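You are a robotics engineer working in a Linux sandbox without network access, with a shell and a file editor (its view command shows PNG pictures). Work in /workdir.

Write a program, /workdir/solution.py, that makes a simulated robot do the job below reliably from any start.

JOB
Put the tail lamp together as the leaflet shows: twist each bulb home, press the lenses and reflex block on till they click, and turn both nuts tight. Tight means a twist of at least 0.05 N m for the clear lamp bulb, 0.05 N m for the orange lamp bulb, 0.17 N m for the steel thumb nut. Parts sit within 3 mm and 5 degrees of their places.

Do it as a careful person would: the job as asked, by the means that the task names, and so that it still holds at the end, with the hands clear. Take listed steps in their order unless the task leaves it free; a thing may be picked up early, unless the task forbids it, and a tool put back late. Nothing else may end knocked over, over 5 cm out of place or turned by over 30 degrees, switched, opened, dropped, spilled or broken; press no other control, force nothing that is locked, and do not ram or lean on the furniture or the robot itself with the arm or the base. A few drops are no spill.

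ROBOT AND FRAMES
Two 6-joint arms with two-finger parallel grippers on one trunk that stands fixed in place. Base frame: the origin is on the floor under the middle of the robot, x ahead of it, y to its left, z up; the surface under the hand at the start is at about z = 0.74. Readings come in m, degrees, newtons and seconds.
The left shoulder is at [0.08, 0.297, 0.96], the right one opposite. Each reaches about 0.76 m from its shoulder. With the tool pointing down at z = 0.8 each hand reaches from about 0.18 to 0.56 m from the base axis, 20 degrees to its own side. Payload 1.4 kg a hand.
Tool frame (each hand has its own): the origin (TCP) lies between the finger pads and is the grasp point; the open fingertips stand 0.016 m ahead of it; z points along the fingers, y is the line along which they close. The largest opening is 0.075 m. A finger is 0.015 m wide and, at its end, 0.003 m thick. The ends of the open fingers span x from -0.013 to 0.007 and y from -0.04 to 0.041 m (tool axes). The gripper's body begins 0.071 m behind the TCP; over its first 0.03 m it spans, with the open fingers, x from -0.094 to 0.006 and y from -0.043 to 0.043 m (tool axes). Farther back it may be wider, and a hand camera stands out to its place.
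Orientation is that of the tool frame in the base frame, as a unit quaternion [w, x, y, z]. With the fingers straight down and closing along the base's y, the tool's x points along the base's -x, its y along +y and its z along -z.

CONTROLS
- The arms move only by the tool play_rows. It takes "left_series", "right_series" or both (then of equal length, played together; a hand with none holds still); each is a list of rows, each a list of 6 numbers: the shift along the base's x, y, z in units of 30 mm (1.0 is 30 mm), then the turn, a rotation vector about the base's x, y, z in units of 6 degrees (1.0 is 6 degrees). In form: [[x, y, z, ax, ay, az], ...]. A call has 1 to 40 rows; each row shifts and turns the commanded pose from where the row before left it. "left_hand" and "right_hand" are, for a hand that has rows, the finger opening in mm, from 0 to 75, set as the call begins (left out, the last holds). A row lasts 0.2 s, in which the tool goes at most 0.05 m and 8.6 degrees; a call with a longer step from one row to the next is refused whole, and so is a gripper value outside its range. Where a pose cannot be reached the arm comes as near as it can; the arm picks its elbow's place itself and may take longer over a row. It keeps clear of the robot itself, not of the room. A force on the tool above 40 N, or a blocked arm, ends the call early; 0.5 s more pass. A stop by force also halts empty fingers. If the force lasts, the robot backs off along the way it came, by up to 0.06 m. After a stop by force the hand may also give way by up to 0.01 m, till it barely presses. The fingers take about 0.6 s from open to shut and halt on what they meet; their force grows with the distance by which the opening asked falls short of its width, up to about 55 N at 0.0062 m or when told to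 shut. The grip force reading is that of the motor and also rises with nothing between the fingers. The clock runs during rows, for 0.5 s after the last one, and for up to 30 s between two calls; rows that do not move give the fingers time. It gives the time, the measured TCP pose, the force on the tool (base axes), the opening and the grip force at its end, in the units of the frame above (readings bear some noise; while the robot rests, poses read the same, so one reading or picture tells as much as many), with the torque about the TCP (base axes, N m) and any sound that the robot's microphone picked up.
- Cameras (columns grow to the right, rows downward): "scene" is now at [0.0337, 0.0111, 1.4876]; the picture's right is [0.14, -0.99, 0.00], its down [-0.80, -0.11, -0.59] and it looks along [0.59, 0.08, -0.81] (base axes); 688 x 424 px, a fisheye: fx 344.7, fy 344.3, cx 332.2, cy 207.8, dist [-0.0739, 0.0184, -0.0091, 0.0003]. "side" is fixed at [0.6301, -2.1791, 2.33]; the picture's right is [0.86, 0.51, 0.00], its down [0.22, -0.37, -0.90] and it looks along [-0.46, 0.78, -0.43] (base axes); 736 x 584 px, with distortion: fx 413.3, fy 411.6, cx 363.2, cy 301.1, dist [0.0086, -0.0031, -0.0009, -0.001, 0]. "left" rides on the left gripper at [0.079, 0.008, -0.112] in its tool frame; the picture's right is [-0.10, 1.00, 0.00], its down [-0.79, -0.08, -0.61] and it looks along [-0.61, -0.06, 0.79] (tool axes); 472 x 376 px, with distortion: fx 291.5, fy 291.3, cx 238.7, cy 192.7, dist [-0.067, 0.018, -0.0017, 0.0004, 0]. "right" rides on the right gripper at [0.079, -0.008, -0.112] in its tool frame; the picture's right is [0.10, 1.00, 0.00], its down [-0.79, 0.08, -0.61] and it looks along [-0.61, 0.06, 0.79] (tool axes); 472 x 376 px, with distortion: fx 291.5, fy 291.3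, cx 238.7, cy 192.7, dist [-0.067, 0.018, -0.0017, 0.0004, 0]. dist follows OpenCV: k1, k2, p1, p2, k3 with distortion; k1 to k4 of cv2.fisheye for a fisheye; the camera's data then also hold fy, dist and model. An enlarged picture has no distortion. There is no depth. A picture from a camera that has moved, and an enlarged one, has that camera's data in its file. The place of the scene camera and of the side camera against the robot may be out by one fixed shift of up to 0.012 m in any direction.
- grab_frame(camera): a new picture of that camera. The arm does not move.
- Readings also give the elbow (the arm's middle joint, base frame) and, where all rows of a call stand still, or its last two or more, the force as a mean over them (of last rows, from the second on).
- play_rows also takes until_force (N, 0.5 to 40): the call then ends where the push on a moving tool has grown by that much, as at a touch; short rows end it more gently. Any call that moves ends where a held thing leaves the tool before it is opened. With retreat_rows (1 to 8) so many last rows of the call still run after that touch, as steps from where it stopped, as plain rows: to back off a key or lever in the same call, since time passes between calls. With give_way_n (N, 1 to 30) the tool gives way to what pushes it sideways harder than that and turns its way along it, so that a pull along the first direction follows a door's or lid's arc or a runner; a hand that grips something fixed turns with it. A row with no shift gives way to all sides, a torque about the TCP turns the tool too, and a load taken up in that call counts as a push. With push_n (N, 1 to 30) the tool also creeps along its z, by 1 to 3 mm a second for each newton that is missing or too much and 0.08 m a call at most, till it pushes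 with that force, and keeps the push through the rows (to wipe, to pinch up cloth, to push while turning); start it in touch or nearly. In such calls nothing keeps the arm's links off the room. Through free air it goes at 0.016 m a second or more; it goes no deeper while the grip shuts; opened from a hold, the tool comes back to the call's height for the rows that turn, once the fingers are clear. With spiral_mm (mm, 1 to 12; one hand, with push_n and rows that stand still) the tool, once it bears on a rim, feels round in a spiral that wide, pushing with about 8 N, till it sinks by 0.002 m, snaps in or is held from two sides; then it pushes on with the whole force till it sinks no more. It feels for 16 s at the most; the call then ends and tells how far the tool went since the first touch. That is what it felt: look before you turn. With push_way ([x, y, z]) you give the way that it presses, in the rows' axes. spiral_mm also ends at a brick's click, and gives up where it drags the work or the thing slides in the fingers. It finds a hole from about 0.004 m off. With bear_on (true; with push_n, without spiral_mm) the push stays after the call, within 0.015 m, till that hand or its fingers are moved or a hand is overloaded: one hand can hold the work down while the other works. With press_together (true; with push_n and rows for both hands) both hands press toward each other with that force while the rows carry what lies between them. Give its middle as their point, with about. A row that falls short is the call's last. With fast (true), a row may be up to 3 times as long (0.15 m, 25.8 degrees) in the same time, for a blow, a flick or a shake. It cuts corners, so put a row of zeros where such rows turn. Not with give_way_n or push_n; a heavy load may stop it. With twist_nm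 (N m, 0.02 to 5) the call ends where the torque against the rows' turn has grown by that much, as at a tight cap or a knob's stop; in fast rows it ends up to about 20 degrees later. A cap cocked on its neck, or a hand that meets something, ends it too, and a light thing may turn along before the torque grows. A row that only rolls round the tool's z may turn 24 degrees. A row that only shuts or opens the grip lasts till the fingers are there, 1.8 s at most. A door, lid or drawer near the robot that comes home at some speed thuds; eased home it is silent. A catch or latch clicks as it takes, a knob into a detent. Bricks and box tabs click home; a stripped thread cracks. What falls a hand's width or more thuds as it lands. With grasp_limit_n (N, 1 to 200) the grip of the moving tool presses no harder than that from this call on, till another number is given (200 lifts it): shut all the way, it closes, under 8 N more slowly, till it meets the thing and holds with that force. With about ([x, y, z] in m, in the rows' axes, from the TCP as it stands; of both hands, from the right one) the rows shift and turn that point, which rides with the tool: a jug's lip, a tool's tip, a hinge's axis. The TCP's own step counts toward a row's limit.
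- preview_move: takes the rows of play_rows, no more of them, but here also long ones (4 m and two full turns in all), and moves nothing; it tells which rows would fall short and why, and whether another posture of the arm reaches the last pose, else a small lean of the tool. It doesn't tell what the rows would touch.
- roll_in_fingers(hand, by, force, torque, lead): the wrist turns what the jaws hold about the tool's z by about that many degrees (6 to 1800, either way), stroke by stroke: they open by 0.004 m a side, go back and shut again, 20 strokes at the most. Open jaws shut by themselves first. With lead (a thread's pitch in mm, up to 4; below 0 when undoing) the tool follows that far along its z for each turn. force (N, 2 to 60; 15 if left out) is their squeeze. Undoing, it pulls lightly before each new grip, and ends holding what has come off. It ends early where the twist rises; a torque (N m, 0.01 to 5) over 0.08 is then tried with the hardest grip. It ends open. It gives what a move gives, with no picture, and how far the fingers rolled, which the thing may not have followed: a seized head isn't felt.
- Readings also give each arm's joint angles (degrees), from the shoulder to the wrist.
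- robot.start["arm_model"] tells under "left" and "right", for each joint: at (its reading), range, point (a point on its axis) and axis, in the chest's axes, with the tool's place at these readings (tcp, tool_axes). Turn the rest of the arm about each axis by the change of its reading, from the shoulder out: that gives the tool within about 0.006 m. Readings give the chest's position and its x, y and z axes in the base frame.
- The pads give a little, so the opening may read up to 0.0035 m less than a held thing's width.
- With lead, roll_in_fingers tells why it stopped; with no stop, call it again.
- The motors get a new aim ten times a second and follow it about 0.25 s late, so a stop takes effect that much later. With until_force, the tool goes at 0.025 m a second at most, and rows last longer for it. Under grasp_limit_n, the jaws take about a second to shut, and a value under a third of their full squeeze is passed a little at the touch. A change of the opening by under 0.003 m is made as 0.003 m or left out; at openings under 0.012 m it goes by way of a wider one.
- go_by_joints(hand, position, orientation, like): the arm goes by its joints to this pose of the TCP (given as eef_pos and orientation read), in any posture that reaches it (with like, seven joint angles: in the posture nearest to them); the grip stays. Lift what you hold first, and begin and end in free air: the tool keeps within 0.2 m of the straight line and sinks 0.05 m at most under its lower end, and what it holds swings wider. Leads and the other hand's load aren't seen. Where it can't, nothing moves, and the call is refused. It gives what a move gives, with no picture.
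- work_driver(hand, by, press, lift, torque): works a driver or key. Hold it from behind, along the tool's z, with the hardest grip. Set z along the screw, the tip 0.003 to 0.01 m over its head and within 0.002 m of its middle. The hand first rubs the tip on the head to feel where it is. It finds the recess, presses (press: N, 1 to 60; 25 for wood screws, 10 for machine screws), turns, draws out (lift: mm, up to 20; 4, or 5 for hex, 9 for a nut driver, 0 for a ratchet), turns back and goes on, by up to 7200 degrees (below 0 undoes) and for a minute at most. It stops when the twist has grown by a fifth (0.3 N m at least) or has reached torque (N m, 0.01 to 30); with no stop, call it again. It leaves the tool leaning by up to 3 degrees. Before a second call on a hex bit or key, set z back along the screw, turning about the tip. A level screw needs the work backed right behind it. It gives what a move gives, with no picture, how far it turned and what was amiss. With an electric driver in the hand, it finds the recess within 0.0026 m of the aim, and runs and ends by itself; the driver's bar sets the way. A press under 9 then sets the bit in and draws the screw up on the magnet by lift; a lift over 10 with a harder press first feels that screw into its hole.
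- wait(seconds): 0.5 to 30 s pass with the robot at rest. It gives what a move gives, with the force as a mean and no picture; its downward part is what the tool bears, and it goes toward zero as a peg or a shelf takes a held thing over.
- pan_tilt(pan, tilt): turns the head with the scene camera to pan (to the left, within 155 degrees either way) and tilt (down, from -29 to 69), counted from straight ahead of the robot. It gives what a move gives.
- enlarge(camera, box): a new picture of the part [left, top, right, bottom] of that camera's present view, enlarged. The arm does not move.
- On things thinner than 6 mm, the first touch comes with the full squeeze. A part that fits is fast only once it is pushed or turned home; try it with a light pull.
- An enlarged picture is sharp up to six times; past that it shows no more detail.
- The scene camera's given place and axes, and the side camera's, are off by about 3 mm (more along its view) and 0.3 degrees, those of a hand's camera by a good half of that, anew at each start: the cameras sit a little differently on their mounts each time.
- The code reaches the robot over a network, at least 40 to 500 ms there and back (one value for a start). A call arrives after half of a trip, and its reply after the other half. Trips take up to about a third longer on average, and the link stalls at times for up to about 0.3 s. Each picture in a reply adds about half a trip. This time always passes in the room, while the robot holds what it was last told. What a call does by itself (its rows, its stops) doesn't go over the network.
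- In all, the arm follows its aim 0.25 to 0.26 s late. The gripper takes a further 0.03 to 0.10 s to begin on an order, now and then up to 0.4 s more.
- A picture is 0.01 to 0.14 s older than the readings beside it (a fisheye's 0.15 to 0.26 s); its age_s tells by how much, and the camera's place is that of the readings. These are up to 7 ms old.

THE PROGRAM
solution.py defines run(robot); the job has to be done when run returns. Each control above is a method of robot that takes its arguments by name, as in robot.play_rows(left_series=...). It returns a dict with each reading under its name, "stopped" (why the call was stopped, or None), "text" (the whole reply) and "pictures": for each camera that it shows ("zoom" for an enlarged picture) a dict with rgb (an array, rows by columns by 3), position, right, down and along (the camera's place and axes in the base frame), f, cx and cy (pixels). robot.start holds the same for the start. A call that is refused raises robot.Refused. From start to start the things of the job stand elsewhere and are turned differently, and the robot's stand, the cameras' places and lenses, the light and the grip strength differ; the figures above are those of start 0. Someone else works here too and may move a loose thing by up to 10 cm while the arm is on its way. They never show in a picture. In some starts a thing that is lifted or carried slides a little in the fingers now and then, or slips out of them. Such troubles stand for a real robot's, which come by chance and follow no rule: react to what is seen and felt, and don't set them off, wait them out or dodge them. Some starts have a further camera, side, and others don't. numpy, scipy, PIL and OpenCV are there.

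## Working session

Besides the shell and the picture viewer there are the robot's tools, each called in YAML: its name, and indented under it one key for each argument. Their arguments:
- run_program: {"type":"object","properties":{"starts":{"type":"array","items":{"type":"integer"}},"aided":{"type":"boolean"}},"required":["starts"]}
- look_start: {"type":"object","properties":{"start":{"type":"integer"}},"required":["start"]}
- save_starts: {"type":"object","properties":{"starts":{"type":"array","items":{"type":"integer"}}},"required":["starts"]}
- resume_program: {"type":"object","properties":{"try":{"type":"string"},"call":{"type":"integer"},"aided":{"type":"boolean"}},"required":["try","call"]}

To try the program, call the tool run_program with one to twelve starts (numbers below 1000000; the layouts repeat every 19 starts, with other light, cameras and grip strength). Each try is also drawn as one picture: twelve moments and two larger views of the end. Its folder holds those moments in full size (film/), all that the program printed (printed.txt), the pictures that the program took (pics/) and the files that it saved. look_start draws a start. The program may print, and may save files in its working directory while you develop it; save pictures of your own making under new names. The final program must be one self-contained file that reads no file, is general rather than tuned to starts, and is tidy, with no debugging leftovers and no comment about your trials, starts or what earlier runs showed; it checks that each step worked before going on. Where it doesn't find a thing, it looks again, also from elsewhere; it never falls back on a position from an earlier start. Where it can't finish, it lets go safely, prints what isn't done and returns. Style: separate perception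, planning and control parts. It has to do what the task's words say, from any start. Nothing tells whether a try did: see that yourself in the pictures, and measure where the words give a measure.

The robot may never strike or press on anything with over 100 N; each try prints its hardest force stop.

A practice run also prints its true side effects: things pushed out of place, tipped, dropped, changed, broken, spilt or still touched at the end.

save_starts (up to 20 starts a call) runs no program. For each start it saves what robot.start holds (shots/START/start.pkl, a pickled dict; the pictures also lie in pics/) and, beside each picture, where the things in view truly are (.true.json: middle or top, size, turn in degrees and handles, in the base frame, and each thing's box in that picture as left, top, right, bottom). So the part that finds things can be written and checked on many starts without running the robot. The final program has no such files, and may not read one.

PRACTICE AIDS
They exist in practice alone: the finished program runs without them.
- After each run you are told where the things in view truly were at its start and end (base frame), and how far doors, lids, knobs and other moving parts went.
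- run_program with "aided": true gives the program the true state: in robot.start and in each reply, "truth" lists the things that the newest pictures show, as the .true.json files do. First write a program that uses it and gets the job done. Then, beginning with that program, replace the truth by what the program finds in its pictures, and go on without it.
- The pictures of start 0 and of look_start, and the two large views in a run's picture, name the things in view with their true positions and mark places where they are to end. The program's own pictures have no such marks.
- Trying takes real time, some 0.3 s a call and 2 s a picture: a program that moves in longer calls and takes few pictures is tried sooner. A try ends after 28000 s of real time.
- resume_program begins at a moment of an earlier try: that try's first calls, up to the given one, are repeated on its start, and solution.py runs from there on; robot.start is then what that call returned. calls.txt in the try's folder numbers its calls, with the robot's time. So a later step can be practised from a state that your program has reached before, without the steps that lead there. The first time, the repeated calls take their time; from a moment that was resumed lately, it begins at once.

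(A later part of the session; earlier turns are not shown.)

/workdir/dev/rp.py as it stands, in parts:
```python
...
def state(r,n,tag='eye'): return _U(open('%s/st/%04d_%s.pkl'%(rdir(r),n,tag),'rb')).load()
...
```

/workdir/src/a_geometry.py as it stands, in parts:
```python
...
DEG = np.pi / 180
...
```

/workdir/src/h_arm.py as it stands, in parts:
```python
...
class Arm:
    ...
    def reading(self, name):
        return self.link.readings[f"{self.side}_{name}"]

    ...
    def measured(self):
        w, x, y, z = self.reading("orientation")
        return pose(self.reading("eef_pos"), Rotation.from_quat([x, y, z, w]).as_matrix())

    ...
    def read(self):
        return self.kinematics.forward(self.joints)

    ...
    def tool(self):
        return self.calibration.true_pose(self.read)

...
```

```bash
cd /workdir && cat src/h_arm.py src/d_vision.py
```

```text
# =============================================================================
# Control: the arms
# =============================================================================


class Mishap(Exception):
    """A step that went otherwise than planned."""


class Link:
    """The line to the robot: keeps the newest readings and what has been heard."""

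    def __init__(self, robot):
        self.robot, self.readings, self.heard = robot, dict(robot.start), ""

    def call(self, name, **arguments):
        try:
            reply = getattr(self.robot, name)(**arguments)
        except self.robot.Refused as refusal:
            raise Mishap(f"{name} was refused: {refusal}") from refusal
        self.readings.update(reply)
        self.heard += str(reply.get("heard", ""))
        return reply

    def has_heard(self, sound):
        """Whether there was such a sound since this was last asked."""
        heard, self.heard = sound in self.heard, self.heard.replace(sound, "")
        return heard


class Calibration:
    """Kalman filter for the way from an arm's readings to where its tool truly is.

    Its state: an offset for each joint, the sag of four joints under their load, the place of the
    arm's root, and a rest that holds only near the posture in which it was seen."""

    REST = np.r_[[0.7 * MM] * 3, [0.2 * DEG] * 3]
    PLAY = 0.8 * MM
    MASSES = (1.2, 0.8, 0.4, 0.8)       # at the elbow, the two wrist joints and in the gripper

    def __init__(self, kinematics):
        self.kinematics = kinematics
        self.state = np.r_[np.zeros(6), np.array([0.05, 0.02, 0.35, 0.05]) * DEG, np.zeros(12)]
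        self.covariance = np.diag(np.r_[np.array([0.7, 1.0, 1.0, 2.0, 2.0, 2.0]) * DEG,
                                        np.array([0.04, 0.05, 0.3, 0.3]) * DEG,
                                        [6 * MM] * 2, 3 * MM, [0.3 * DEG] * 3, self.REST] ** 2)
        self.seen_at = np.zeros(6)

    def loads(self, joints):
        tool, points, axes = self.kinematics.chain(joints)
        masses = zip(self.MASSES, (points[2], points[3], points[4], points[5] + 0.07 * tool[:3, 2]), (2, 3, 4, 6))
        moments = sum(mass * (place - points) * (np.arange(6) < count)[:, None] for mass, place, count in masses)
        return np.sum(axes * np.cross(moments, -9.8 * EZ), axis=1)[1:5]

    def offsets(self, joints):
        return self.state[:6] + np.r_[0, self.state[6:10] * self.loads(joints), 0]

    def nearness(self, joints):
        return np.exp(-np.linalg.norm(joints - self.seen_at) / (60 * DEG))

    @property
    def root(self):
        return small_motion(self.state[10:16], self.kinematics.root)

    def true_pose(self, read):
        joints = self.kinematics.solve(read)[0]
        tool = self.root @ self.kinematics.forward(joints + self.offsets(joints))
        return small_motion(self.state[16:] * self.nearness(joints), tool[:3, 3]) @ tool

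    def read_pose(self, tool):
        joints = self.kinematics.solve(inverse(self.root) @ tool)[0]
        rest = self.state[16:] * self.nearness(joints - self.offsets(joints))
        joints = self.kinematics.solve(inverse(self.root) @ small_motion(-rest, tool[:3, 3]) @ tool)[0]
        return self.kinematics.forward(joints - self.offsets(joints - self.offsets(joints)))

    def _sensitivity(self, joints):
        """Moves the filter's rest to this posture; gives the tool's shift and turn for a change of state."""
        keep = np.r_[np.ones(16), np.full(6, 0.97 * self.nearness(joints))]
        self.state = self.state * np.r_[np.ones(16), np.full(6, self.nearness(joints))]
        self.covariance = (self.covariance * np.outer(keep, keep)
                           + np.diag(np.r_[np.zeros(16), self.REST ** 2] * (1 - keep ** 2)))
        self.seen_at = joints
        true = joints + self.offsets(joints)
        jacobian, root = self.kinematics.jacobian(true), np.eye(6)
        root[:3, 3:] = np.cross(np.eye(3), self.kinematics.forward(true)[:3, 3] - self.kinematics.root).T
        return np.hstack([jacobian, jacobian[:, 1:5] * self.loads(joints), root, np.eye(6)])

    def doubt(self, read):
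        """Covariance of the true pose about the TCP, after a move."""
        self.covariance[16:19, 16:19] += np.eye(3) * self.PLAY ** 2
        sensitivity = self._sensitivity(self.kinematics.solve(read)[0])
        return sensitivity @ self.covariance @ sensitivity.T

    def learn(self, read, seen, information):
        """Takes in that the tool was seen at this pose."""
        for final in (False, True):
            sensitivity = self._sensitivity(self.kinematics.solve(read)[0])
            doubt = sensitivity @ self.covariance @ sensitivity.T
            gain = self.covariance @ sensitivity.T @ np.linalg.inv(doubt)
            self.state = self.state + gain @ np.concatenate(difference(seen, self.true_pose(read)))
            if final:
                left = np.linalg.inv(np.linalg.inv(doubt) + information)
                self.covariance = self.covariance - gain @ (doubt - left) @ gain.T


class Arm:
    """One arm: what it reads, where it truly is, and its plain moves."""

    SLACK = np.array([0.25, 0.42, 0.15, 0.12, 0.18, 0.16]) * DEG     # by which friction makes the joints trail
    BACKLASH = np.array([0.15, 0, 0, 0, 0, 0]) * DEG
    STIFFNESS = np.array([80.0, 80, 80, 10, 10, 10])                 # N m a radian

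    def __init__(self, link, side):
        self.link, self.side = link, side
        self.kinematics = Kinematics(side)
        self.mirror = self.kinematics.mirror
        self.calibration = Calibration(self.kinematics)
        self.command = self.measured                        # the pose last sent
        self.aim = self.kinematics.solve(self.command)[0]   # the joints that were meant by it
        self.squeezing = False
        self.held, self.grip = None, None                   # the thing in the fingers, and its pose in tool axes

    def reading(self, name):
        return self.link.readings[f"{self.side}_{name}"]

    @property
    def measured(self):
        w, x, y, z = self.reading("orientation")
        return pose(self.reading("eef_pos"), Rotation.from_quat([x, y, z, w]).as_matrix())

    @property
    def joints(self):
        """The joints by the motors' readings, less the gears' backlash."""
        motors = self.kinematics.solve(self.measured)[0]
        return np.clip(self.aim, motors - self.BACKLASH, motors + self.BACKLASH)

    @property
    def read(self):
        return self.kinematics.forward(self.joints)

    @property
    def tool(self):
        return self.calibration.true_pose(self.read)

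    @property
    def opening(self):
        return self.reading("opening")

    @property
    def lag(self):
        """By how much the hand stays behind its aim in a clockwise turn."""
        return difference(self.read, self.kinematics.forward(self.aim))[1][2]

    def solve(self, tools):
        """Joints and their room for true poses."""
        offsets = self.calibration.offsets(np.array([0, 45, 70, 45, 0, 0]) * DEG)
        return self.kinematics.solve(inverse(self.calibration.root) @ tools, offsets)

    def nearest_joints(self, tool):
        return self.kinematics.within_limits(self.solve(tool)[0], -5 * DEG)

    def forward(self, joints):
        return self.calibration.root @ self.kinematics.forward(joints)

    def screens(self):
        """The parts of the robot that this hand's camera sees."""
        tool = self.tool
        return [Thing("hand", FINGERS[side], tool @ pose(EY * side * self.opening / 2), 1.2 * MM)
                for side in (-1, 1)] + [Thing("hand", PALM, tool, 2 * MM), CHEST]

    def _exerting(self, joints, spot, force):
        """What the soft joints have to be told so that, standing thus, a spot of the tool exerts a force."""
        wrench = np.r_[force, np.cross(self.kinematics.forward(joints)[:3, :3] @ spot, force)]
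        return joints + wrench @ self.kinematics.jacobian(joints) / self.STIFFNESS

    def _braced(self, joints):
        """The same for bearing the held thing; only the plate is heavy enough to matter."""
        if self.held and self.held.kind == "plate":
            joints = self._exerting(joints, self.grip[:3, 3], PLATE_WEIGHT * EZ)
        return self.kinematics.within_limits(joints, 0.5 * DEG)

    def drive(self, aims, opening=None, pause=1, **options):
        """Leads the joints through these readings, a row each. Tells whether a twist ended the move."""
        rows = []
        for aim in aims:
            aim = self.kinematics.within_limits(aim, 0.5 * DEG)
            slack = self.SLACK * np.clip((aim - self.aim) / (0.02 * DEG), -1, 1)
            command = self.kinematics.forward(self._braced(aim) + slack)
            shift, angle = difference(command, self.command)
            count = int(max(np.linalg.norm(shift) / 0.049, np.linalg.norm(angle) / (8.5 * DEG))) + 1
            rows += [(np.r_[shift / 0.03, angle / (6 * DEG)] / count).tolist()] * count
            self.command, self.aim = command, aim
        rows += [[0.0] * 6] * pause
        if opening is not None:
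            options[f"{self.side}_hand"] = float(np.clip(opening, 0, WIDEST) / MM)
        for first in range(0, len(rows), 40):
            before = self.opening
            reply = self.link.call("play_rows", **{f"{self.side}_series": rows[first:first + 40]}, **options)
            trouble = reply["stopped"] or ("a pose is out of reach" if aims and "out of reach" in reply["text"] else "")
            if self.held and ("left the tool" in trouble or self.opening < min(before / 2, 8 * MM)):
                trouble, self.held = f"the {self.held.kind} slipped out of the fingers", None
            if trouble:
                self.command, self.aim = self.measured, self.kinematics.solve(self.measured)[0]
                if "torque grew" in trouble:
                    return True
                raise Mishap(trouble)
        return False

    def detour(self, tool, opening):
        """How far a true pose has to be moved forward to clear the robot's chest, by its readings too."""
        skin = laden_skin(self, opening)
        return max(depth_in_chest(carry(frame, skin)) for frame in (tool, self.calibration.read_pose(tool)))

    def follow(self, tools, trim=False, **options):
        """Leads the tool through true poses; with trim, the joints' present miss is made up for."""
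        miss = self.aim - self.joints if trim else 0
        reads = [shifted(self.calibration.read_pose(tool), EX * self.detour(tool, self.opening)) for tool in tools]
        return self.drive([self.kinematics.solve(read)[0] + miss for read in reads], **options)

    def check_unhindered(self):
        """Makes sure that nothing keeps the hand beside or above its aim."""
        x, y, z = difference(self.read, self.kinematics.forward(self.aim))[0]
        if np.linalg.norm([x, y, max(z, 0)]) > 18 * MM:
            raise Mishap(f"something is in the {self.side} hand's way")

    def restate(self):
        """Tells the robot the commanded pose outright, since the rows lose track of it in a stop."""
        x, y, z, w = Rotation.from_matrix(self.command[:3, :3]).as_quat().tolist()
        with contextlib.suppress(Mishap):
            self.link.call("go_by_joints", hand=self.side, position=self.command[:3, 3].tolist(),
                           orientation=[w, x, y, z], like=list(self.reading("joint angles")))

    def creep(self, goal, stride=6 * MM):
        """A short, straight and exact move."""
        self.follow(straight(self.tool, goal, stride), trim=True)

    def rise(self, height):
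        self.follow(straight(self.tool, shifted(self.tool, EZ * height), 10 * MM), pause=0)

    def set_fingers(self, opening, force=200):
        self.squeezing = opening == 0
        self.drive([], opening, pause=2, grasp_limit_n=force)

    def push(self, tools, spot, forces, pause=1):
        """With the tool stopped at a pose, or led through poses, exerts these forces, a row each, with a spot of it."""
        self.drive([self._exerting(self.kinematics.solve(self.calibration.read_pose(tool))[0], spot, force)
                    for tool, force in zip(np.broadcast_to(tools, (len(forces), 4, 4)), forces)], pause=pause)
# =============================================================================
# Perception: pictures, and laying the shapes' edges onto them
# =============================================================================

OPPONENTS = np.array([[1 / 3, 1 / 3, 1 / 3], [0.6, -0.6, 0.0], [0.4, 0.4, -0.8]], np.float32)
PLAIN_EDGE = 0.02       # the contrast at which an edge is as likely as not
EDGE_NOISE = 1.5        # pixels, for each point of an edge


class View:
    """A picture without distortion, and the pose of its camera (axes: right, down, along)."""

    def __init__(self, picture, frame):
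        self.rgb, self.frame = picture["rgb"], frame
        self.focal, self.centre = picture["f"], np.array([picture["cx"], picture["cy"]])
        self.size = np.array(self.rgb.shape[1::-1])
        self.smooth = cv2.GaussianBlur(self.rgb.astype(np.float32), (0, 0), 0.7)

    @property
    def eye(self):
        return self.frame[:3, 3]

    def project(self, points):
        local = carry(inverse(self.frame), points)
        depth = np.maximum(local[..., 2], 1e-4)
        return self.centre + self.focal * local[..., :2] / depth[..., None], depth

    def contains(self, pixels, border=3):
        return np.all((pixels > border) & (pixels < self.size - 1 - border), axis=-1)

    def may_show(self, thing):
        pixel, depth = self.project(thing.middle)
        return depth < thing.shape.radius or self.contains(pixel, -1.5 * self.focal * thing.shape.radius / depth)

    def colours(self, pixels):
        return cv2.remap(self.smooth, pixels.astype(np.float32), None, cv2.INTER_LINEAR,
                         borderMode=cv2.BORDER_REPLICATE)

    def contrast(self, pixels, normals, reach):
        """Edge strength at whole steps from -reach to reach along each normal."""
        lines = pixels[:, None] + np.arange(-reach - 1, reach + 2)[:, None] * normals[:, None]
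        along = normals[:, None, ::-1] * [1.3, -1.3]
        colour = (self.colours(lines - along) + self.colours(lines) + self.colours(lines + along)) / 3
        slope = (colour[:, 2:] - colour[:, :-2]) @ OPPONENTS.T / 2
        level = cv2.blur(colour.mean(-1), (15, 1))[:, 1:-1]
        return np.linalg.norm(slope, axis=-1) / (level + 30)


class Outline:
    """The edge points that some things, each carried by a motion, should show in a view."""

    def __init__(self, view, things, screens=(), motions=None, spacing=3.0):
        self.view, self.things, self.motions = view, things, motions or [np.eye(4)] * len(things)
        placed = [thing.at(motion @ thing.frame) for thing, motion in zip(things, self.motions)]
        rows = [np.zeros((0, 8))]
        for index, thing in enumerate(placed):
            if not view.may_show(thing):
                continue
            points, normals, weights, lengths = thing.shape.contours(carry(inverse(thing.frame), view.eye))
            points, normals = carry(thing.frame, points), normals @ thing.frame[:3, :3].T
            pixels, depth = view.project(points)
            steps = np.cumsum(np.minimum(lengths * view.focal / depth / spacing, 1))
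            keep = (np.diff(np.floor(steps), prepend=0) > 0) & view.contains(pixels) & (depth > 0.03)
            row = np.column_stack([points, normals, weights, np.full(len(points), index)])[keep]
            rows.append(row[~thing.hides(view.eye, row[:, :3], -0.8 * MM)])
        rows = np.vstack(rows)
        for index, thing in enumerate([*placed, *screens]):
            rows = rows[~thing.hides(view.eye, rows[:, :3], thing.swell, among=rows[:, 7] != index)]
        self.points, self.planes, self.weights = rows[:, :3], rows[:, 3:6], rows[:, 6]
        self.owners = rows[:, 7].astype(int)
        flat = self.planes @ view.frame[:3, :2]
        self.normals = flat / np.linalg.norm(flat, axis=1, keepdims=True)
        self.scale = view.focal / view.project(self.points)[1] / np.linalg.norm(flat, axis=1)

    def jacobian(self, pivot):
        """Pixels that each point moves across its edge for a small shift and turn about the pivot."""
        return np.hstack([self.planes, np.cross(self.points - pivot, self.planes)]) * self.scale[:, None]

    def contrast(self, reach, motions=None):
        """Edge strength across each point, with the things carried by other motions if these are given."""
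        points = self.points
        if motions:
            steps = np.array([new @ inverse(old) for new, old in zip(motions, self.motions)])[self.owners]
            points = np.einsum("nij,nj->ni", steps[:, :3, :3], points) + steps[:, :3, 3]
        return self.view.contrast(self.view.project(points)[0], self.normals, reach)


def spread(shift, angle, axes=None):
    """Covariance of a pose from the deviations of its shift and turn, along these axes."""
    basis = np.kron(np.eye(2), np.eye(3) if axes is None else axes)
    return basis @ np.diag(np.r_[np.ones(3) * shift, np.ones(3) * angle] ** 2) @ basis.T


def small_motion(step, pivot):
    return shifted(turned(np.eye(4), step[3:], pivot), step[:3])


def edge_peaks(contrast):
    """How sure an edge is at each inner step of the profiles (0 to 1), and its exact place."""
    before, here, after = contrast[:, :-2], contrast[:, 1:-1], contrast[:, 2:]
    sure = np.where((here >= before) & (here > after), here ** 2 / (here ** 2 + PLAIN_EDGE ** 2), 0)
    reach = here.shape[1] // 2
    fraction = 0.5 * (after - before) / np.maximum(2 * here - before - after, 1e-6)
    return sure, np.arange(-reach, reach + 1) + np.clip(fraction, -0.5, 0.5)


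class Leeway:
    """How some things may lie otherwise than thought: the covariance of their common motion about a pivot.

    A fit leaves the motion that it found in state, in deviations of that covariance."""

    def __init__(self, things, pivot, covariance):
        values, vectors = np.linalg.eigh(covariance)
        free = values > 1e-12
        self.things, self.pivot = things, np.array(pivot)
        self.root = vectors[:, free] * np.sqrt(values[free])
        self.state = np.zeros(free.sum())

    @property
    def motion(self):
        return small_motion(self.root @ self.state, self.pivot)

    @property
    def surprise(self):
        return np.linalg.norm(self.state)

    def jacobian(self, outline):
        moved = np.array([thing in self.things for thing in outline.things])
        return outline.jacobian(self.pivot) * moved[outline.owners, None]

    def apply(self):
        for thing in self.things:
            thing.frame = self.motion @ thing.frame


def sliding(things, shift, angle):
    """Leeway of things that stay level."""
    return Leeway(things, things[0].middle, spread([shift, shift, 0], [0, 0, angle]))


@dataclass
class Fit:
    information: np.ndarray     # what the picture tells about the motion of the first leeway
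    matched: dict               # for each thing, the weight of the edge points found
    expected: dict              # and of those looked for

    def sought(self, things=None):
        return sum(self.expected.get(thing, 0) for thing in things or self.expected)

    def support(self, things=None):
        return sum(self.matched.get(thing, 0) for thing in things or self.expected) / (self.sought(things) + 2)


def coarse_step(outline, leeway):
    """The best of many motions within a leeway."""
    moves, count = leeway.jacobian(outline) @ leeway.root, len(leeway.state)
    some = np.flatnonzero(moves.any(1))
    if len(some) < 8:
        return np.zeros(count)
    some = some[::len(some) // 300 + 1]
    moves, weights = moves[some].astype(np.float32), outline.weights[some] / outline.weights[some].sum()
    reach = int(np.clip(3 * np.percentile(np.linalg.norm(moves, axis=1), 80) + 3, 5, 70))
    sure = edge_peaks(outline.contrast(reach + 1)[some])[0] ** 2
    sizes, modes = np.linalg.eigh(moves.T @ (moves * weights[:, None]))
    sizes = np.sqrt(np.maximum(sizes, 1e-6))
    random = np.random.default_rng(0)
    best, width, starts = np.zeros((1, count)), 1.3 * sizes.max(), np.arange(len(moves)) * sure.shape[1]
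    while True:
        blur = max(width / 4, 1.0)
        kernel = np.exp(-0.5 * (np.arange(-int(3 * blur), int(3 * blur) + 1) / blur) ** 2)
        padded = np.pad(sure, ((0, 0), (len(kernel) // 2,) * 2))
        soft = np.max([padded[:, i:i + sure.shape[1]] * k for i, k in enumerate(kernel)], axis=0)
        soft[:, [0, -1]] = 0
        noise = random.normal(size=(250 * count, count)) * np.minimum(width / sizes, 1.3 if len(best) == 1 else 0.5)
        tries = np.vstack([best, best[random.integers(len(best), size=len(noise))] + noise @ modes.T])
        columns = np.clip(tries.astype(np.float32) @ moves.T + reach + 0.5, 0, 2 * reach).astype(np.int32)
        score = soft.ravel()[columns + starts] @ weights - 0.004 * np.sum(tries ** 2, 1)
        best = tries[np.argsort(-score)[:25]]
        if width < 2:
            return best[0]
        width /= 2


def align(view, things, screens, leeways, searches=1):
    """Uses the leeways to lay the things' edges onto those in the view; screens only hide.

    The first few leeways are searched widely, one after the other; the rest only follow near edges."""
    def motions():
        found = [(leeway.things, leeway.motion) for leeway in leeways]
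        return [functools.reduce(np.matmul, [motion for moved, motion in found if thing in moved], np.eye(4))
                for thing in things]

    outline = Outline(view, things, screens, motions())
    for leeway in leeways[:searches]:
        leeway.state = leeway.state + coarse_step(outline, leeway)
        outline = Outline(view, things, screens, motions())
    if len(outline.points) < 8:
        return Fit(np.zeros((6, 6)), {}, {})
    moves = np.hstack([leeway.jacobian(outline) @ leeway.root for leeway in leeways])
    ends = np.cumsum([len(leeway.state) for leeway in leeways])
    rows = np.arange(len(moves))
    for width in (3.0, 2.2, 1.6, 1.2, 0.9, 0.9, 0.9):
        contrast = outline.contrast(8, motions())
        sure, places = edge_peaks(contrast)
        choice = (sure * np.sqrt(contrast[:, 1:-1]) * np.exp(-0.5 * (places / (1.3 * width)) ** 2)).argmax(1)
        sure, offsets = sure[rows, choice], places[rows, choice]
        state, change = np.concatenate([leeway.state for leeway in leeways]), np.zeros(ends[-1])
        for _ in range(3):
            trust = outline.weights * sure * np.exp(-0.5 * ((offsets - moves @ change) / width) ** 2) / EDGE_NOISE ** 2
            change = np.linalg.solve(moves.T @ (moves * trust[:, None]) + np.eye(ends[-1]),
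                                     moves.T @ (trust * offsets) - state)
        for leeway, part in zip(leeways, np.split(state + change, ends[:-1])):
            leeway.state = part

    first, others = (part * np.sqrt(trust)[:, None] for part in (leeways[0].jacobian(outline), moves[:, ends[0]:]))
    shared = others.T @ first
    information = first.T @ first - shared.T @ np.linalg.solve(others.T @ others + np.eye(len(shared)), shared)
    found = outline.weights * np.minimum(sure / 0.4, 1) ** 2 * (np.abs(offsets - moves @ change) < 1.3)
    return Fit(information, *(dict(zip(things, np.bincount(outline.owners, weights, len(things))))
                              for weights in (found, outline.weights)))
```

```bash
cd /workdir && ls runs | tail -40; ls runs/047_start172 ; ls runs/047_start172/pics | wc -l; cat dev/lg; cat dev/brief; cat dev/replay.py; cat dev/rp.py
```

```text
039_start143
040_start143
041_start112
042_start0
043_start143
044_start152
044_start153
045_start154
045_start155
045_start156
045_start157
045_start158
045_start159
045_start160
045_start161
045_start162
046_start163
046_start164
046_start165
046_start166
046_start167
046_start168
046_start169
046_start170
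046_start174
046_start179
046_start180
046_start181
047_start171
047_start172
047_start173
047_start175
047_start176
047_start177
047_start184
047_start188
047_start198
047_start200
047_start203
047_start219
cal.txt
calls.txt
film
film.png
log.txt
pics
printed.txt
solution.py
st
946
#!/bin/bash
# usage: lg run:start from to [grep]
awk -v a=$2 -v b=$3 '$1>=a && $1<=b' /workdir/runs/${1/:/_start}/log.txt | grep -E "${4:-.}" | sed -E 's/^ *([0-9]+) +[0-9]+/\1/; s/ +/ /g; s/\[ /[/g; s/ \]/]/g' | cut -c1-${W:-170}
#!/bin/bash
# only the unusual events
/workdir/dev/sum.sh $1 | python -c "
import sys,re
for l in sys.stdin:
    if l.startswith(' ') :
        l='|'.join(p for p in l.split('|') if re.search(r'\*\*|F:|miss|drag|\(|s\.\.s|ss|tw.*tw|ppp',p))
    if l.strip(): print(l.strip()[:1500],end=' ' if not l.startswith('END') else '\n')
"
exec(open('/workdir/dev/rp.py').read())
if __name__=='__main__':
    ims=[]; r=sys.argv[1]; ns=[a for a in sys.argv[2:] if a.isdigit() or ':' in a]
    for n in ns:
        if ':' in n: r=n; continue
        n=int(n); f,e,a,k=eye_at(r,n)
        try: getattr(e,kind_of(r,n))(*a,**k)
        except Mishap as m: print(n,m)
        sc=1.1 if len(ns)>2 else 1.5
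        im=cv2.resize(np.ascontiguousarray(e.view().rgb[...,::-1]),None,fx=sc,fy=sc) if 'raw' in sys.argv else show(f,e,sc); cv2.putText(im,str(n),(5,20),0,.6,(0,255,255),1); ims.append(im)
    cv2.imwrite('/workdir/view/a.png',grid(ims,min(3,len(ims))))
exec(open('/workdir/dev/lib.py').read())
import types
_shapes={('S',k):v for k,v in SHAPES.items()}; _shapes.update({('F',k):v for k,v in FINGERS.items()}); _shapes.update({('O',0):OPEN_FINGERS,('P',0):PALM})
class _U(pickle.Unpickler):
    def persistent_load(s,k): return None if k[0]=='R' else _shapes[k]
    def find_class(s,m,n): return globals()[n] if m=='sol' else super().find_class(m,n)
def rdir(r): return glob.glob('/workdir/runs/%s'%r.replace(':','_start'))[0]
def state(r,n,tag='eye'): return _U(open('%s/st/%04d_%s.pkl'%(rdir(r),n,tag),'rb')).load()
def picture(r,n):
    f=index(r)[n]; p=json.load(open(f)); p['rgb']=cv2.imread(f[:-4]+'png')[...,::-1]; return p
@functools.cache
def index(r):
    ns=[int(l.split()[0]) for l in open(rdir(r)+'/calls.txt') if l.split()[-1]=='enlarge']; fs=sorted(glob.glob(rdir(r)+'/pics/*_zoom.json'),key=lambda f:int(os.path.basename(f).split('_')[0]))
    return dict(zip(ns[::-1],fs[::-1]))
def eye_at(r,n):
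    """fitter, eye, args of the picture taken in call n"""
    f,e,a,k=state(r,n-1); p=picture(r,n); e.camera.view=lambda frame,*a,**k: View(p,frame); return f,e,a,k
def show(f,e,k=1.5):
    A=e.arm; v=e.view(); held=[A.held.at(A.tool@A.grip)] if A.held else []
    im=overlay(v,[t for t in f.bench.things if t is not A.held],A.screens()+held,k)
    return overlay(v,held,A.screens(),k,(0,0,255),im) if held else im
def kind_of(r,n):
    return next(l.split()[2] for l in open(rdir(r)+'/log.txt') if l[:4].strip()==str(n) and l.split()[2] in('locate','inspect'))
def scene_at(r,n):
    """fitter whose overseer replays the pictures after call n"""
    f=state(r,n,'scene'); ks=iter(sorted(k for k in index(r) if k>n)); f.overseer.camera.view=lambda frame,*a,**k: View(picture(r,next(ks)),frame); return f
```

```bash
cd /workdir && W=170 dev/lg 047:172 436 460; echo ----; W=170 dev/lg 047:172 670 690; echo ----; W=170 dev/lg 047:200 676 700
```

```text
436 locate r plate x1 sup 0.91/0.89 n975 [-0.1 -0.6 -0.2] [-0.1 -0.1 -0.2] slide [-0.2 0.2 0. 0.1] 
436 close_in -> [-1.6 -0.4 73.4] [-0.1 0.3 -0.4]
436 _PASS_MOUTH right
438 locate r plate x1 sup 0.90/0.88 n973 [0.1 -0.1 -0.1] [0. -0. 0.1] slide [0. 0. 0. -0.1] 
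440 locate r plate x1 sup 0.91/0.90 n950 [-0.2 0.2 -1.1] [-0. 0.1 -0.] slide [0. -0.1 0. 0.] 
442 locate r plate x1 sup 0.92/0.91 n959 [0.3 0.1 0.8] [0. -0.1 -0.1] slide [0. 0. 0. 0.] 
442 close_in -> [-0.6 -0. 2.1] [-0.1 -0. -0.]
444 locate r plate x1 sup 0.90/0.88 n951 [-0.2 -0.1 0.3] [0. 0. 0.1] slide [0. -0. 0. -0.] 
445 inspect lens x1 sup 0.90 [0.1 -0. 0.3] [0. -1.4 0.] op 57.4 T[14.9 1.3 67.] tilt 1 est[15.2 1.1 66.6] 
445 _PASS_MOUTH right
447 locate r plate x1 sup 0.91/0.90 n951 [0.5 0.7 -0.3] [-0. -0.1 0.1] slide [0.1 -0.1 0. -0.1] 
447 close_in -> [0.7 0.5 5.1] [-0. -0.2 0.1]
449 locate r plate x1 sup 0.92/0.91 n937 [-0.2 -0.6 -0.2] [0. 0. -0.] slide [-0.1 -0. 0. 0.] 
450 inspect lens x1 sup 0.94 [0. 0. -0.1] [0.1 0.5 -0.] op 57.4 T[16. 0.4 43.] tilt 1 est[16.1 0.7 41.8] 
453 CHECK_SEATED right BACK lens
454 locate r lens x1 sup 0.91/0.81 n126 [-0.1 0.4 -0.3] [-0. 0.1 -0.] slide [0.6 0.1 4.8 -0.1] T[16. 0.4 42.] tilt 0 est[15.3 -1.8 46.6] 
454 MISHAP the BACK lens does not sit as it should
455 PRESS right
457 locate r plate x1 sup 0.92/0.88 n642 [0.3 1. 0.4] [0. -0.1 0.1] slide [0.1 -0.2 0. 0.1] 
459 locate r plate x1 sup 0.92/0.87 n742 [0.5 -0.8 0.3] [-0.1 -0.2 -0.1] slide [-0. 0.1 0. -0.1] 
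459 close_in -> [-0.3 -0.7 4.5] [-0.2 -0. -0.2]
----
672 inspect block x1 sup 0.97 [-0. 0.2 -0.2] [0. 0.9 -0.] op 57.4 T[86.2 -112.9 37.] tilt 0 est[84.9 -112.6 38.2] 
672 INSERT right reflex block
674 locate r plate x1 sup 0.92/0.86 n269 [-0.6 0.2 -0.4] [0. -0.2 0.1] slide [0.5 0.5 0. -0.1] 
675 inspect block x1 sup 0.95 [-0.1 -0. 0.1] [0.1 -0.8 -0.] op 57.4 T[127.6 -0.9 94.] tilt 1 est[127.3 -2.4 93.1] 
677 locate r plate x1 sup 0.92/0.88 n265 [0. -1.8 -0.2] [0.1 -0.1 -0.1] slide [0. 0.2 0. 0.] 
677 close_in -> [-0.7 -1.8 76.4] [0.1 0. -0.1]
677 _PASS_MOUTH right
679 locate r plate x1 sup 0.98/0.97 n225 [0.3 -0.1 0.3] [-0.3 0.1 -0.1] slide [-0.3 -0.1 0. 0.1] 
681 locate r plate x1 sup 0.98/0.98 n179 [-0.2 -0.9 1.] [-0.1 0.1 -0.1] slide [-0.2 -0.1 0. 0.1] 
683 locate r plate x1 sup 0.98/0.97 n177 [-0. -0.6 0.1] [-0. -0. -0.] slide [-0.1 0.1 0. 0.] 
684 close_in -> [-1.6 -4.9 5.3] [-0.8 0.1 -0.5]
684 MISHAP something is in the right hand's way
686 PUT_DOWN right
----
676 locate l plate x1 sup 0.85/0.81 n453 [1.3 -0.7 -0.2] [-0.1 0.1 -0.4] slide [-0.2 0.1 0. -0.1] 
678 locate l plate x1 sup 0.86/0.84 n470 [0.5 0.8 -0.1] [-0. 0. 0.] slide [0.3 0.1 0. -0.] 
678 close_in -> [-0.4 1.3 5.5] [0.2 0.2 0.4]
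680 !! snap []
680 press [-0. -0. -15.] [-1.5 0.7 -2.6] [-0.1, 0.0, 13.4]
681 push [-0. -0. -0.] [1.6 -0.4 2.7] [-0.4, 0.0, -0.3]
685 take_stock calls 2 missing [] head [29. -0.7 1479.5] real 1297 cpu 144
685 PICK right red lens [793.1 -147.9 768.9] lean 65 > 65 [320. 100.] cost 14.8 q [11.7 82.8 37.5 -4. 0.7 -0.]
687 locate r lens x4 sup 0.93/0.93 n115 [-1.3 1.8 -2.3] [0. 0.2 0.] slide [11.8 -11.4 0. -1.] 
689 locate r lens x2 sup 0.92/0.92 n130 [-5.9 9.6 -3.2] [0.2 -0.1 -0.2] slide [0.5 -0.5 0. 1.8] 
691 locate r lens x1 sup 0.96/0.97 n114 [-0.9 0.8 -0.1] [-0. 0. 0.1] slide [0.2 -0.1 0. -1.] 
692 close_in -> [-28. -2.8 -30.1] [-1.3 7.4 -0.3]
692 MISHAP something is in the right hand's way
```

```bash
cd /workdir && sed -n '680,690p' runs/047_start172/calls.txt; W=200 dev/lg 047:172 660 730 | cut -c1-200; echo; W=200 dev/lg 047:200 692 730; python dev/replay.py 047:172 454 683 047:200 687 689 691
```

```text
680 1081.3 s play_rows
681 1081.5 s enlarge
682 1083.0 s play_rows
683 1083.2 s enlarge
684 1084.7 s play_rows
685 1086.4 s play_rows
686 1087.3 s go_by_joints
687 1091.7 s play_rows
688 1091.9 s enlarge
689 1093.9 s play_rows
690 1095.4 s play_rows
661 take_stock calls 2 missing [] head [28.3 -2.9 1479.1] real 1105 cpu 107
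661 PICK right red block [400.6 -91.6 753.] lean 15 > 15 reflex block cost 7.6 q [30.4 42.6 96.7 41. 15.5 -87.7]
663 locate r block x1 sup 0.94/0.96 n81 [-0.3 -1.7 -0.6] [-0.2 -0.4 -0.3] slide [0.7 -0.4 0. -0.3] 
665 locate r block x1 sup 0.92/0.94 n92 [-0.1 0. 0.8] [0.3 0.3 0.1] slide [-0.4 0.1 0. 0.1] 
665 close_in -> [-1.9 0.1 26.2] [-0.1 0.5 0.2]
667 locate r block x1 sup 0.87/0.96 n99 [0.7 -0. 0.6] [0. 0. 0.] slide [0.1 0.6 0. 0.] 
669 locate r block x1 sup 0.88/0.96 n101 [0.1 0.3 0.1] [0.2 0.1 0.] slide [-0. 0. 0. -0.] 
669 close_in -> [0.4 0.2 0.4] [0. 0.6 0.1]
672 inspect block x1 sup 0.97 [-0. 0.2 -0.2] [0. 0.9 -0.] op 57.4 T[86.2 -112.9 37.] tilt 0 est[84.9 -112.6 38.2] 
672 INSERT right reflex block
674 locate r plate x1 sup 0.92/0.86 n269 [-0.6 0.2 -0.4] [0. -0.2 0.1] slide [0.5 0.5 0. -0.1] 
675 inspect block x1 sup 0.95 [-0.1 -0. 0.1] [0.1 -0.8 -0.] op 57.4 T[127.6 -0.9 94.] tilt 1 est[127.3 -2.4 93.1] 
677 locate r plate x1 sup 0.92/0.88 n265 [0. -1.8 -0.2] [0.1 -0.1 -0.1] slide [0. 0.2 0. 0.] 
677 close_in -> [-0.7 -1.8 76.4] [0.1 0. -0.1]
677 _PASS_MOUTH right
679 locate r plate x1 sup 0.98/0.97 n225 [0.3 -0.1 0.3] [-0.3 0.1 -0.1] slide [-0.3 -0.1 0. 0.1] 
681 locate r plate x1 sup 0.98/0.98 n179 [-0.2 -0.9 1.] [-0.1 0.1 -0.1] slide [-0.2 -0.1 0. 0.1] 
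683 locate r plate x1 sup 0.98/0.97 n177 [-0. -0.6 0.1] [-0. -0. -0.] slide [-0.1 0.1 0. 0.] 
684 close_in -> [-1.6 -4.9 5.3] [-0.8 0.1 -0.5]
684 MISHAP something is in the right hand's way
686 PUT_DOWN right
696 take_stock calls 2 missing [] head [28.3 -2.9 1479.1] real 1164 cpu 110
696 PICK right red block [440.3 -179. 753.] lean 35 > 35 reflex block cost 9.3 q [20.7 30.2 126.6 -8.7 -12.1 18.7]
698 locate r block x1 sup 0.93/0.98 n92 [0. -0. 0.1] [-0.1 0.3 -0.] slide [-0. -0. 0. 1.3] 
700 locate r block x1 sup 0.92/0.98 n96 [-0.2 0.4 0.7] [0.1 0.1 0.] slide [0.1 -0. 0. 0.1] 
700 close_in -> [-0.5 -0.1 27.6] [-0.3 0.1 -0.4]
702 locate r block x1 sup 0.91/0.98 n100 [-0.3 0. 0.2] [0.1 -0. 0.] slide [-0.1 -0.1 0. -0.1] 
702 close_in -> [-1. -0.1 1.2] [-0.2 0.1 -0.3]
705 inspect block x1 sup 0.91 [-0.4 0.2 -0.9] [-0.1 0.2 0.1] op 57.5 T[170.4 -66.4 39.] tilt 0 est[170.2 -68.5 39.6] 
705 INSERT right reflex block
707 locate r plate x1 sup 0.96/0.95 n256 [-0.2 0.3 0.5] [0.2 -0.1 0.2] slide [-0.2 0.2 0. -0.2] 
708 inspect block x1 sup 0.97 [-0.1 -0.1 0.3] [0. -0.6 -0.] op 57.5 T[126.4 1. 91.] tilt 0 est[127.1 0. 90.5] 
708 close_in -> [0. 0.1 77.5] [0.7 0.1 0.2]
708 _PASS_MOUTH right
710 locate r plate x1 sup 0.93/0.90 n324 [0.2 0.5 -0.3] [-0.1 -0. -0.1] slide [0. -0.3 0. -0.] 
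712 locate r plate x1 sup 0.94/0.92 n327 [-0.3 0.8 -0.2] [0.1 -0. 0.] slide [0. 0. 0. -0.] 
714 locate r plate x1 sup 0.93/0.91 n258 [0. -1.3 0.3] [-0.1 0. -0.1] slide [0. -0.1 0. 0.] 
716 locate r plate x1 sup 0.93/0.90 n289 [0.4 -0.9 -0.1] [-0. -0. -0.1] slide [-0. 0.1 0. 0.] 
716 close_in -> [-0.9 -1.1 0.4] [0.4 -0. 0.2]
718 locate r plate x1 sup 0.91/0.90 n248 [-0.2 0.4 -0.1] [0. 0.1 0.] slide [-0. 0. 0. -0.] 
719 inspect block x1 sup 0.97 [-0. 0.1 0.] [0.1 -0. -0.1] op 57.5 T[126.4 1. 27.] tilt 0 est[126.4 0.2 26.6] 
722 CHECK_SEATED right reflex block
723 locate r block x1 sup 0.93/0.98 n80 [0. -0.3 -0.5] [0.1 0. -0.] slide [0.1 0. -0.3 0.] T[127.4 1.1 26.] tilt 0 est[127.6 0. 25.8] 
723 PRESS right
725 locate r plate x1 sup 0.91/0.89 n333 [-0.5 -0.1 0.3] [-0.1 0.2 0.1] slide [0.3 -0.3 0. -0.3] 
727 locate r plate x1 sup 0.90/0.87 n361 [-0.1 0.3 -0.2] [-0.1 0.1 -0.] slide [-0.1 0. 0. 0.1] 
729 locate r plate x1 sup 0.90/0.86 n324 [0.1 0.6 0.4] [-0.1 -0. -0.] slide [-0.1 -0. 0. 0.] 
729 close_in -> [2.7 0.4 7.9] [-0.2 -0.4 -0.2]

692 close_in -> [-28. -2.8 -30.1] [-1.3 7.4 -0.3]
692 MISHAP something is in the right hand's way
705 FORGET red lens [805.6 -160. 768.9]
705 take_stock calls 10 missing [] head [29. -0.7 1479.5] real 1348 cpu 161
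705 PICK right red lens [792.7 -146.9 768.9] lean 65 > 65 [320. 100.] cost 16.9 q [11.9 74.9 52. -10.6 0.6 -0.1]
707 locate r lens x1 sup 0.97/0.97 n96 [-1.7 3.8 3.8] [-0. -0.4 0.1] slide [0.8 -1. 0. 0.] 
709 locate r lens x1 sup 0.95/0.96 n112 [-1.1 -0. 0.1] [-0.1 -0.1 0.] slide [0.1 0.2 0. -0.3] 
711 locate r lens x1 sup 0.97/0.97 n114 [-0.4 0.2 -0.] [-0. -0.1 0.] slide [0. 0.1 0. 0.2] 
713 locate r lens x1 sup 0.96/0.96 n115 [-0.7 0.9 -0.3] [0. -0.1 0.] slide [-0. 0. 0. -0.] 
713 close_in -> [0.3 0.6 25.] [0.3 -0.8 -0.2]
715 locate r lens x1 sup 0.88/0.88 n129 [-0.2 0.8 -0.2] [-0.3 0. 0.1] slide [0.2 -0.4 0. -0.] 
717 locate r lens x1 sup 0.88/0.87 n128 [-0.7 -0.2 -1.7] [-0.1 0.1 0.1] slide [0.1 -0. 0. -0.] 
719 locate r lens x1 sup 0.89/0.88 n129 [0.4 -0.6 1.3] [-0.1 0. 0.1] slide [-0.1 -0. 0. -0.] 
719 close_in -> [-1. 0.2 -1.] [-0.3 0.1 0.3]
722 inspect lens x1 sup 0.94 [-0.6 -0.1 -0.9] [0.1 -0.2 -0.1] op 57.5 T[443.1 140.2 46.] tilt 1 est[444.7 137.4 47.] 
722 PUT_DOWN right
```

View /workdir/view/a.png

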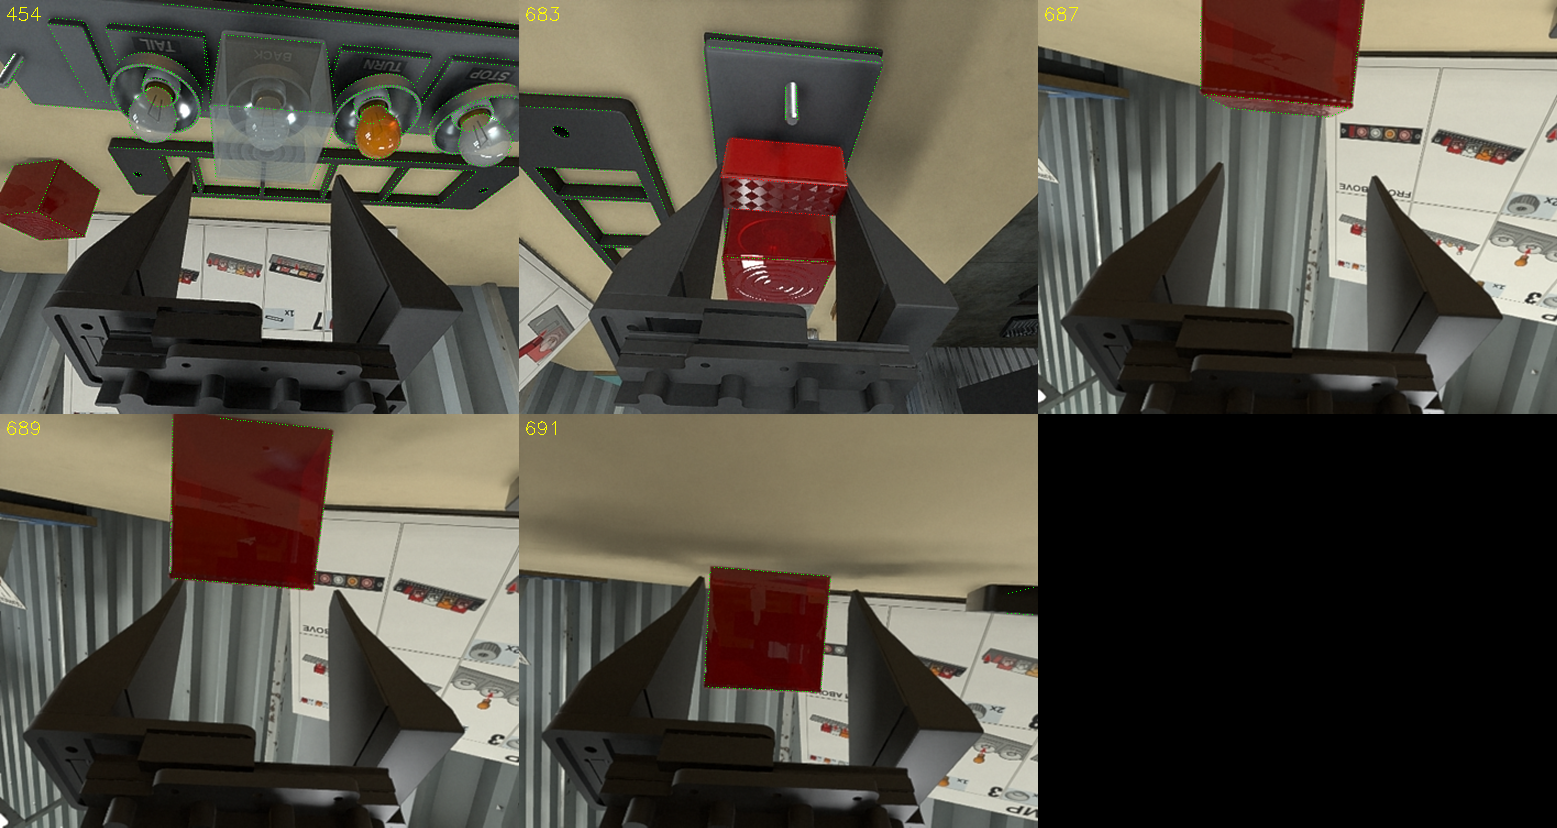

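```bash
cd /workdir && cat src/a_geometry.py; cat > /tmp/t.py <<'E'
exec(open('/workdir/dev/rp.py').read())
np.set_printoptions(precision=1,suppress=True,linewidth=200)
for r,ns in (('047:200',(686,688,690)),('047:172',(676,678,680,682))):
    for n in ns:
        f,e,a,k=state(r,n); A=e.arm
        print(r,n,'aim',A.aim/DEG,'j',A.joints/DEG,'tool',A.tool[:3,3]*1e3,'cmd',A.command[:3,3]*1e3,'meas',A.measured[:3,3]*1e3, A.reading('ft_force'))
E
python /tmp/t.py
```

```text
import contextlib
import functools
import itertools
from dataclasses import dataclass, replace

import cv2
import numpy as np
from scipy import ndimage
from scipy.spatial import ConvexHull
from scipy.spatial.transform import Rotation

# =============================================================================
# Geometry: poses are 4 x 4 matrices, lengths are in metres, angles in radians
# =============================================================================

MM = 0.001
DEG = np.pi / 180
EX, EY, EZ = np.eye(3)
SIDES = ("left", "right")
TABLE = 0.74
DOWN = np.diag([-1.0, 1.0, -1.0])       # the tool with its fingers straight down


def unit(vector):
    return np.asarray(vector, float) / max(np.linalg.norm(vector), 1e-12)


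def turn(vector):
    """Rotation matrix of a rotation vector."""
    return cv2.Rodrigues(np.asarray(vector, float))[0]


def turn_vector(matrix):
    return Rotation.from_matrix(matrix).as_rotvec()


def pose(position=(0, 0, 0), rotation=None):
    result = np.eye(4)
    result[:3, 3] = position
    if rotation is not None:
        result[:3, :3] = rotation
    return result


def inverse(frame):
    return pose(-frame[:3, :3].T @ frame[:3, 3], frame[:3, :3].T)


def carry(frame, points):
    """Points of a frame, given in that frame's parent."""
    return np.asarray(points, float) @ frame[:3, :3].T + frame[:3, 3]


def shifted(frame, shift):
    return pose(frame[:3, 3] + shift, frame[:3, :3])


def turned(frame, vector, centre=None):
    """The frame turned by a rotation vector about a point (by default its origin)."""
    centre = frame[:3, 3] if centre is None else centre
    rotation = turn(vector)
    return pose(centre + rotation @ (frame[:3, 3] - centre), rotation @ frame[:3, :3])


def difference(goal, frame):
    """Shift and rotation vector that lead from a frame to a goal."""
    return goal[:3, 3] - frame[:3, 3], turn_vector(goal[:3, :3] @ frame[:3, :3].T)


def straight(start, end, stride):
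    """Poses on the way from one pose to another, no farther apart than a stride; the start is left out."""
    shift, angle = difference(end, start)
    count = int(max(np.linalg.norm(shift) / stride, np.linalg.norm(angle) / (6 * DEG))) + 1
    return [turned(shifted(start, shift * share), angle * share) for share in np.arange(1, count + 1) / count]


def heading(frame):
    return np.arctan2(frame[1, 0], frame[0, 0])


def wrap(angle, period=2 * np.pi):
    return (angle + period / 2) % period - period / 2


def angle_between(first, second):
    return np.arccos(np.clip(unit(first) @ unit(second), -1, 1))


class Kinematics:
    """Closed-form model of an arm. Joints: yaw, shoulder, elbow, pitch, swing, roll."""

    OUTSET, UPPER, FORE, WRIST = 0.02, 0.264, 0.25225, 0.074
    FORE_BEND = -13.76 * DEG
    TOOL = np.array([0.044, 0.0, 0.1663])
    LOW = np.array([-140.0, -86, 12, -87, -86, -116]) * DEG
    HIGH = np.array([140.0, 116, 172, 87, 86, 116]) * DEG

    def __init__(self, side):
        self.mirror = 1.0 if side == "left" else -1.0
        self.root = np.array([0.06, 0.3 * self.mirror, 0.96])

    def within_limits(self, joints, margin):
        return np.clip(joints, self.LOW + margin, self.HIGH - margin)

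    def chain(self, joints):
        """Tool pose, and a point and the axis of each joint."""
        yaw, shoulder, elbow, pitch, swing, roll = joints
        out = np.array([np.cos(yaw), np.sin(yaw), 0.0])
        across = np.array([-out[1], out[0], 0.0])

        def ray(angle):
            return np.sin(angle) * out + np.cos(angle) * EZ

        lead = ray(shoulder + elbow + pitch)
        hinge = ray(shoulder + elbow + pitch + np.pi / 2)
        points = np.cumsum([self.root, self.OUTSET * out, self.UPPER * ray(shoulder),
                            self.FORE * ray(shoulder + elbow + self.FORE_BEND),
                            self.WRIST * lead, np.zeros(3)], axis=0)
        z = np.cos(swing) * lead + np.sin(swing) * across
        level = np.cos(swing) * across - np.sin(swing) * lead
        rotation = np.stack([np.cos(roll) * hinge + np.sin(roll) * level,
                             np.cos(roll) * level - np.sin(roll) * hinge, z], axis=1)
        axes = np.array([EZ, across, across, across, -hinge, z])
        return pose(points[5] + rotation @ self.TOOL, rotation), points, axes

    def forward(self, joints):
        return self.chain(joints)[0]

    def jacobian(self, joints):
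        tool, points, axes = self.chain(joints)
        return np.hstack([np.cross(axes, tool[:3, 3] - points), axes]).T

    def solve(self, tools, offsets=0.0):
        """Joints for one pose or a stack of poses, and their room to the limits (below 0: unreachable).

        offsets tells by how much the joints stand beyond their readings."""
        rotation = tools[..., :3, :3]
        x, z = rotation[..., 0], rotation[..., 2]
        wrist = tools[..., :3, 3] - rotation @ self.TOOL - self.root
        yaw = np.arctan2(wrist[..., 1], wrist[..., 0])
        cos, sin = np.cos(yaw), np.sin(yaw)
        swing = np.arcsin(np.clip(z[..., 1] * cos - z[..., 0] * sin, -1, 1))
        lead = np.arctan2(z[..., 0] * cos + z[..., 1] * sin, z[..., 2]) % (2 * np.pi)
        hinge = np.stack([np.cos(lead) * cos, np.cos(lead) * sin, -np.sin(lead)], axis=-1)
        roll = np.arctan2(-np.sum(rotation[..., 1] * hinge, -1), np.sum(x * hinge, -1))
        out = np.hypot(wrist[..., 0], wrist[..., 1]) - self.OUTSET - self.WRIST * np.sin(lead)
        up = wrist[..., 2] - self.WRIST * np.cos(lead)
        span = np.hypot(out, up)
        bend = np.arccos(np.clip((span ** 2 - self.UPPER ** 2 - self.FORE ** 2)
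                                 / (2 * self.UPPER * self.FORE), -1, 1))
        shoulder = np.arctan2(out, up) - np.arctan2(self.FORE * np.sin(bend),
                                                    self.UPPER + self.FORE * np.cos(bend))
        elbow = bend - self.FORE_BEND
        joints = np.stack([yaw, shoulder, elbow, lead - shoulder - elbow, swing, roll], axis=-1)
        room = np.minimum(joints - offsets - self.LOW, self.HIGH - joints + offsets).min(axis=-1)
        stretch = np.minimum(self.UPPER + self.FORE - span, 0) * 10
        return joints, np.minimum(room, (bend - 20 * DEG) / 2 + stretch)
047:200 686 aim [11.2 76.8 34.9 -1.9  2.3 -0.4] j [10.7 76.4 36.1 -3.8  3.2 -0.3] tool [ 788.7 -152.7  840.2] cmd [ 782.8 -151.   862.7] meas [ 785.  -156.4  864.4] [0.3, 0.1, 0.6]
047:200 688 aim [10.5 89.7 12.8  8.1  1.5 -0.5] j [ 9.8 85.4 22.6  1.5  2.4 -0.5] tool [ 797.6 -163.8  815. ] cmd [ 792.2 -164.   836.7] meas [ 794.8 -168.3  841.3] [8.2, 1.6, -1.3]
047:200 690 aim [ 9.4 93.6 12.5 13.2  4.4 -2.1] j [ 8.9 88.6 22.1  6.8  5.2 -1.9] tool [ 770.1 -164.2  759.5] cmd [ 773.2 -173.2  782.7] meas [ 776.1 -175.6  786.3] [3.8, 0.2, 0.8]
047:172 676 aim [ 18.5  51.6  60.1  63.3  14.7 -66.9] j [ 18.5  51.8  59.8  64.2  15.1 -67.6] tool [ 509.6 -144.5  844.4] cmd [ 514.5 -142.9  840.5] meas [ 512.9 -144.9  843.4] [-2.7, -1.0, -0.7]
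047:172 678 aim [ 18.7  55.1  66.2  53.6  14.8 -66.6] j [ 18.7  54.3  66.   55.2  14.7 -66.8] tool [ 509.5 -145.5  797.7] cmd [ 512.5 -141.1  785.1] meas [ 512.2 -144.2  796.8] [0.4, 0.1, 2.5]
047:172 680 aim [ 18.6  56.1  66.5  52.5  15.3 -67.5] j [ 18.2  55.   66.4  54.4  15.1 -67.9] tool [ 510.6 -148.3  790.4] cmd [ 514.1 -143.4  775.8] meas [ 513.1 -147.7  789.2] [-0.7, -1.5, 3.6]
047:172 682 aim [ 19.2  56.7  66.3  52.   15.3 -66.9] j [ 18.5  55.4  65.8  54.9  14.5 -67.4] tool [ 510.2 -149.1  790.8] cmd [ 513.9 -134.9  773.4] meas [ 512.6 -147.6  788.7] [-2.3, -3.7, 4.9]
```

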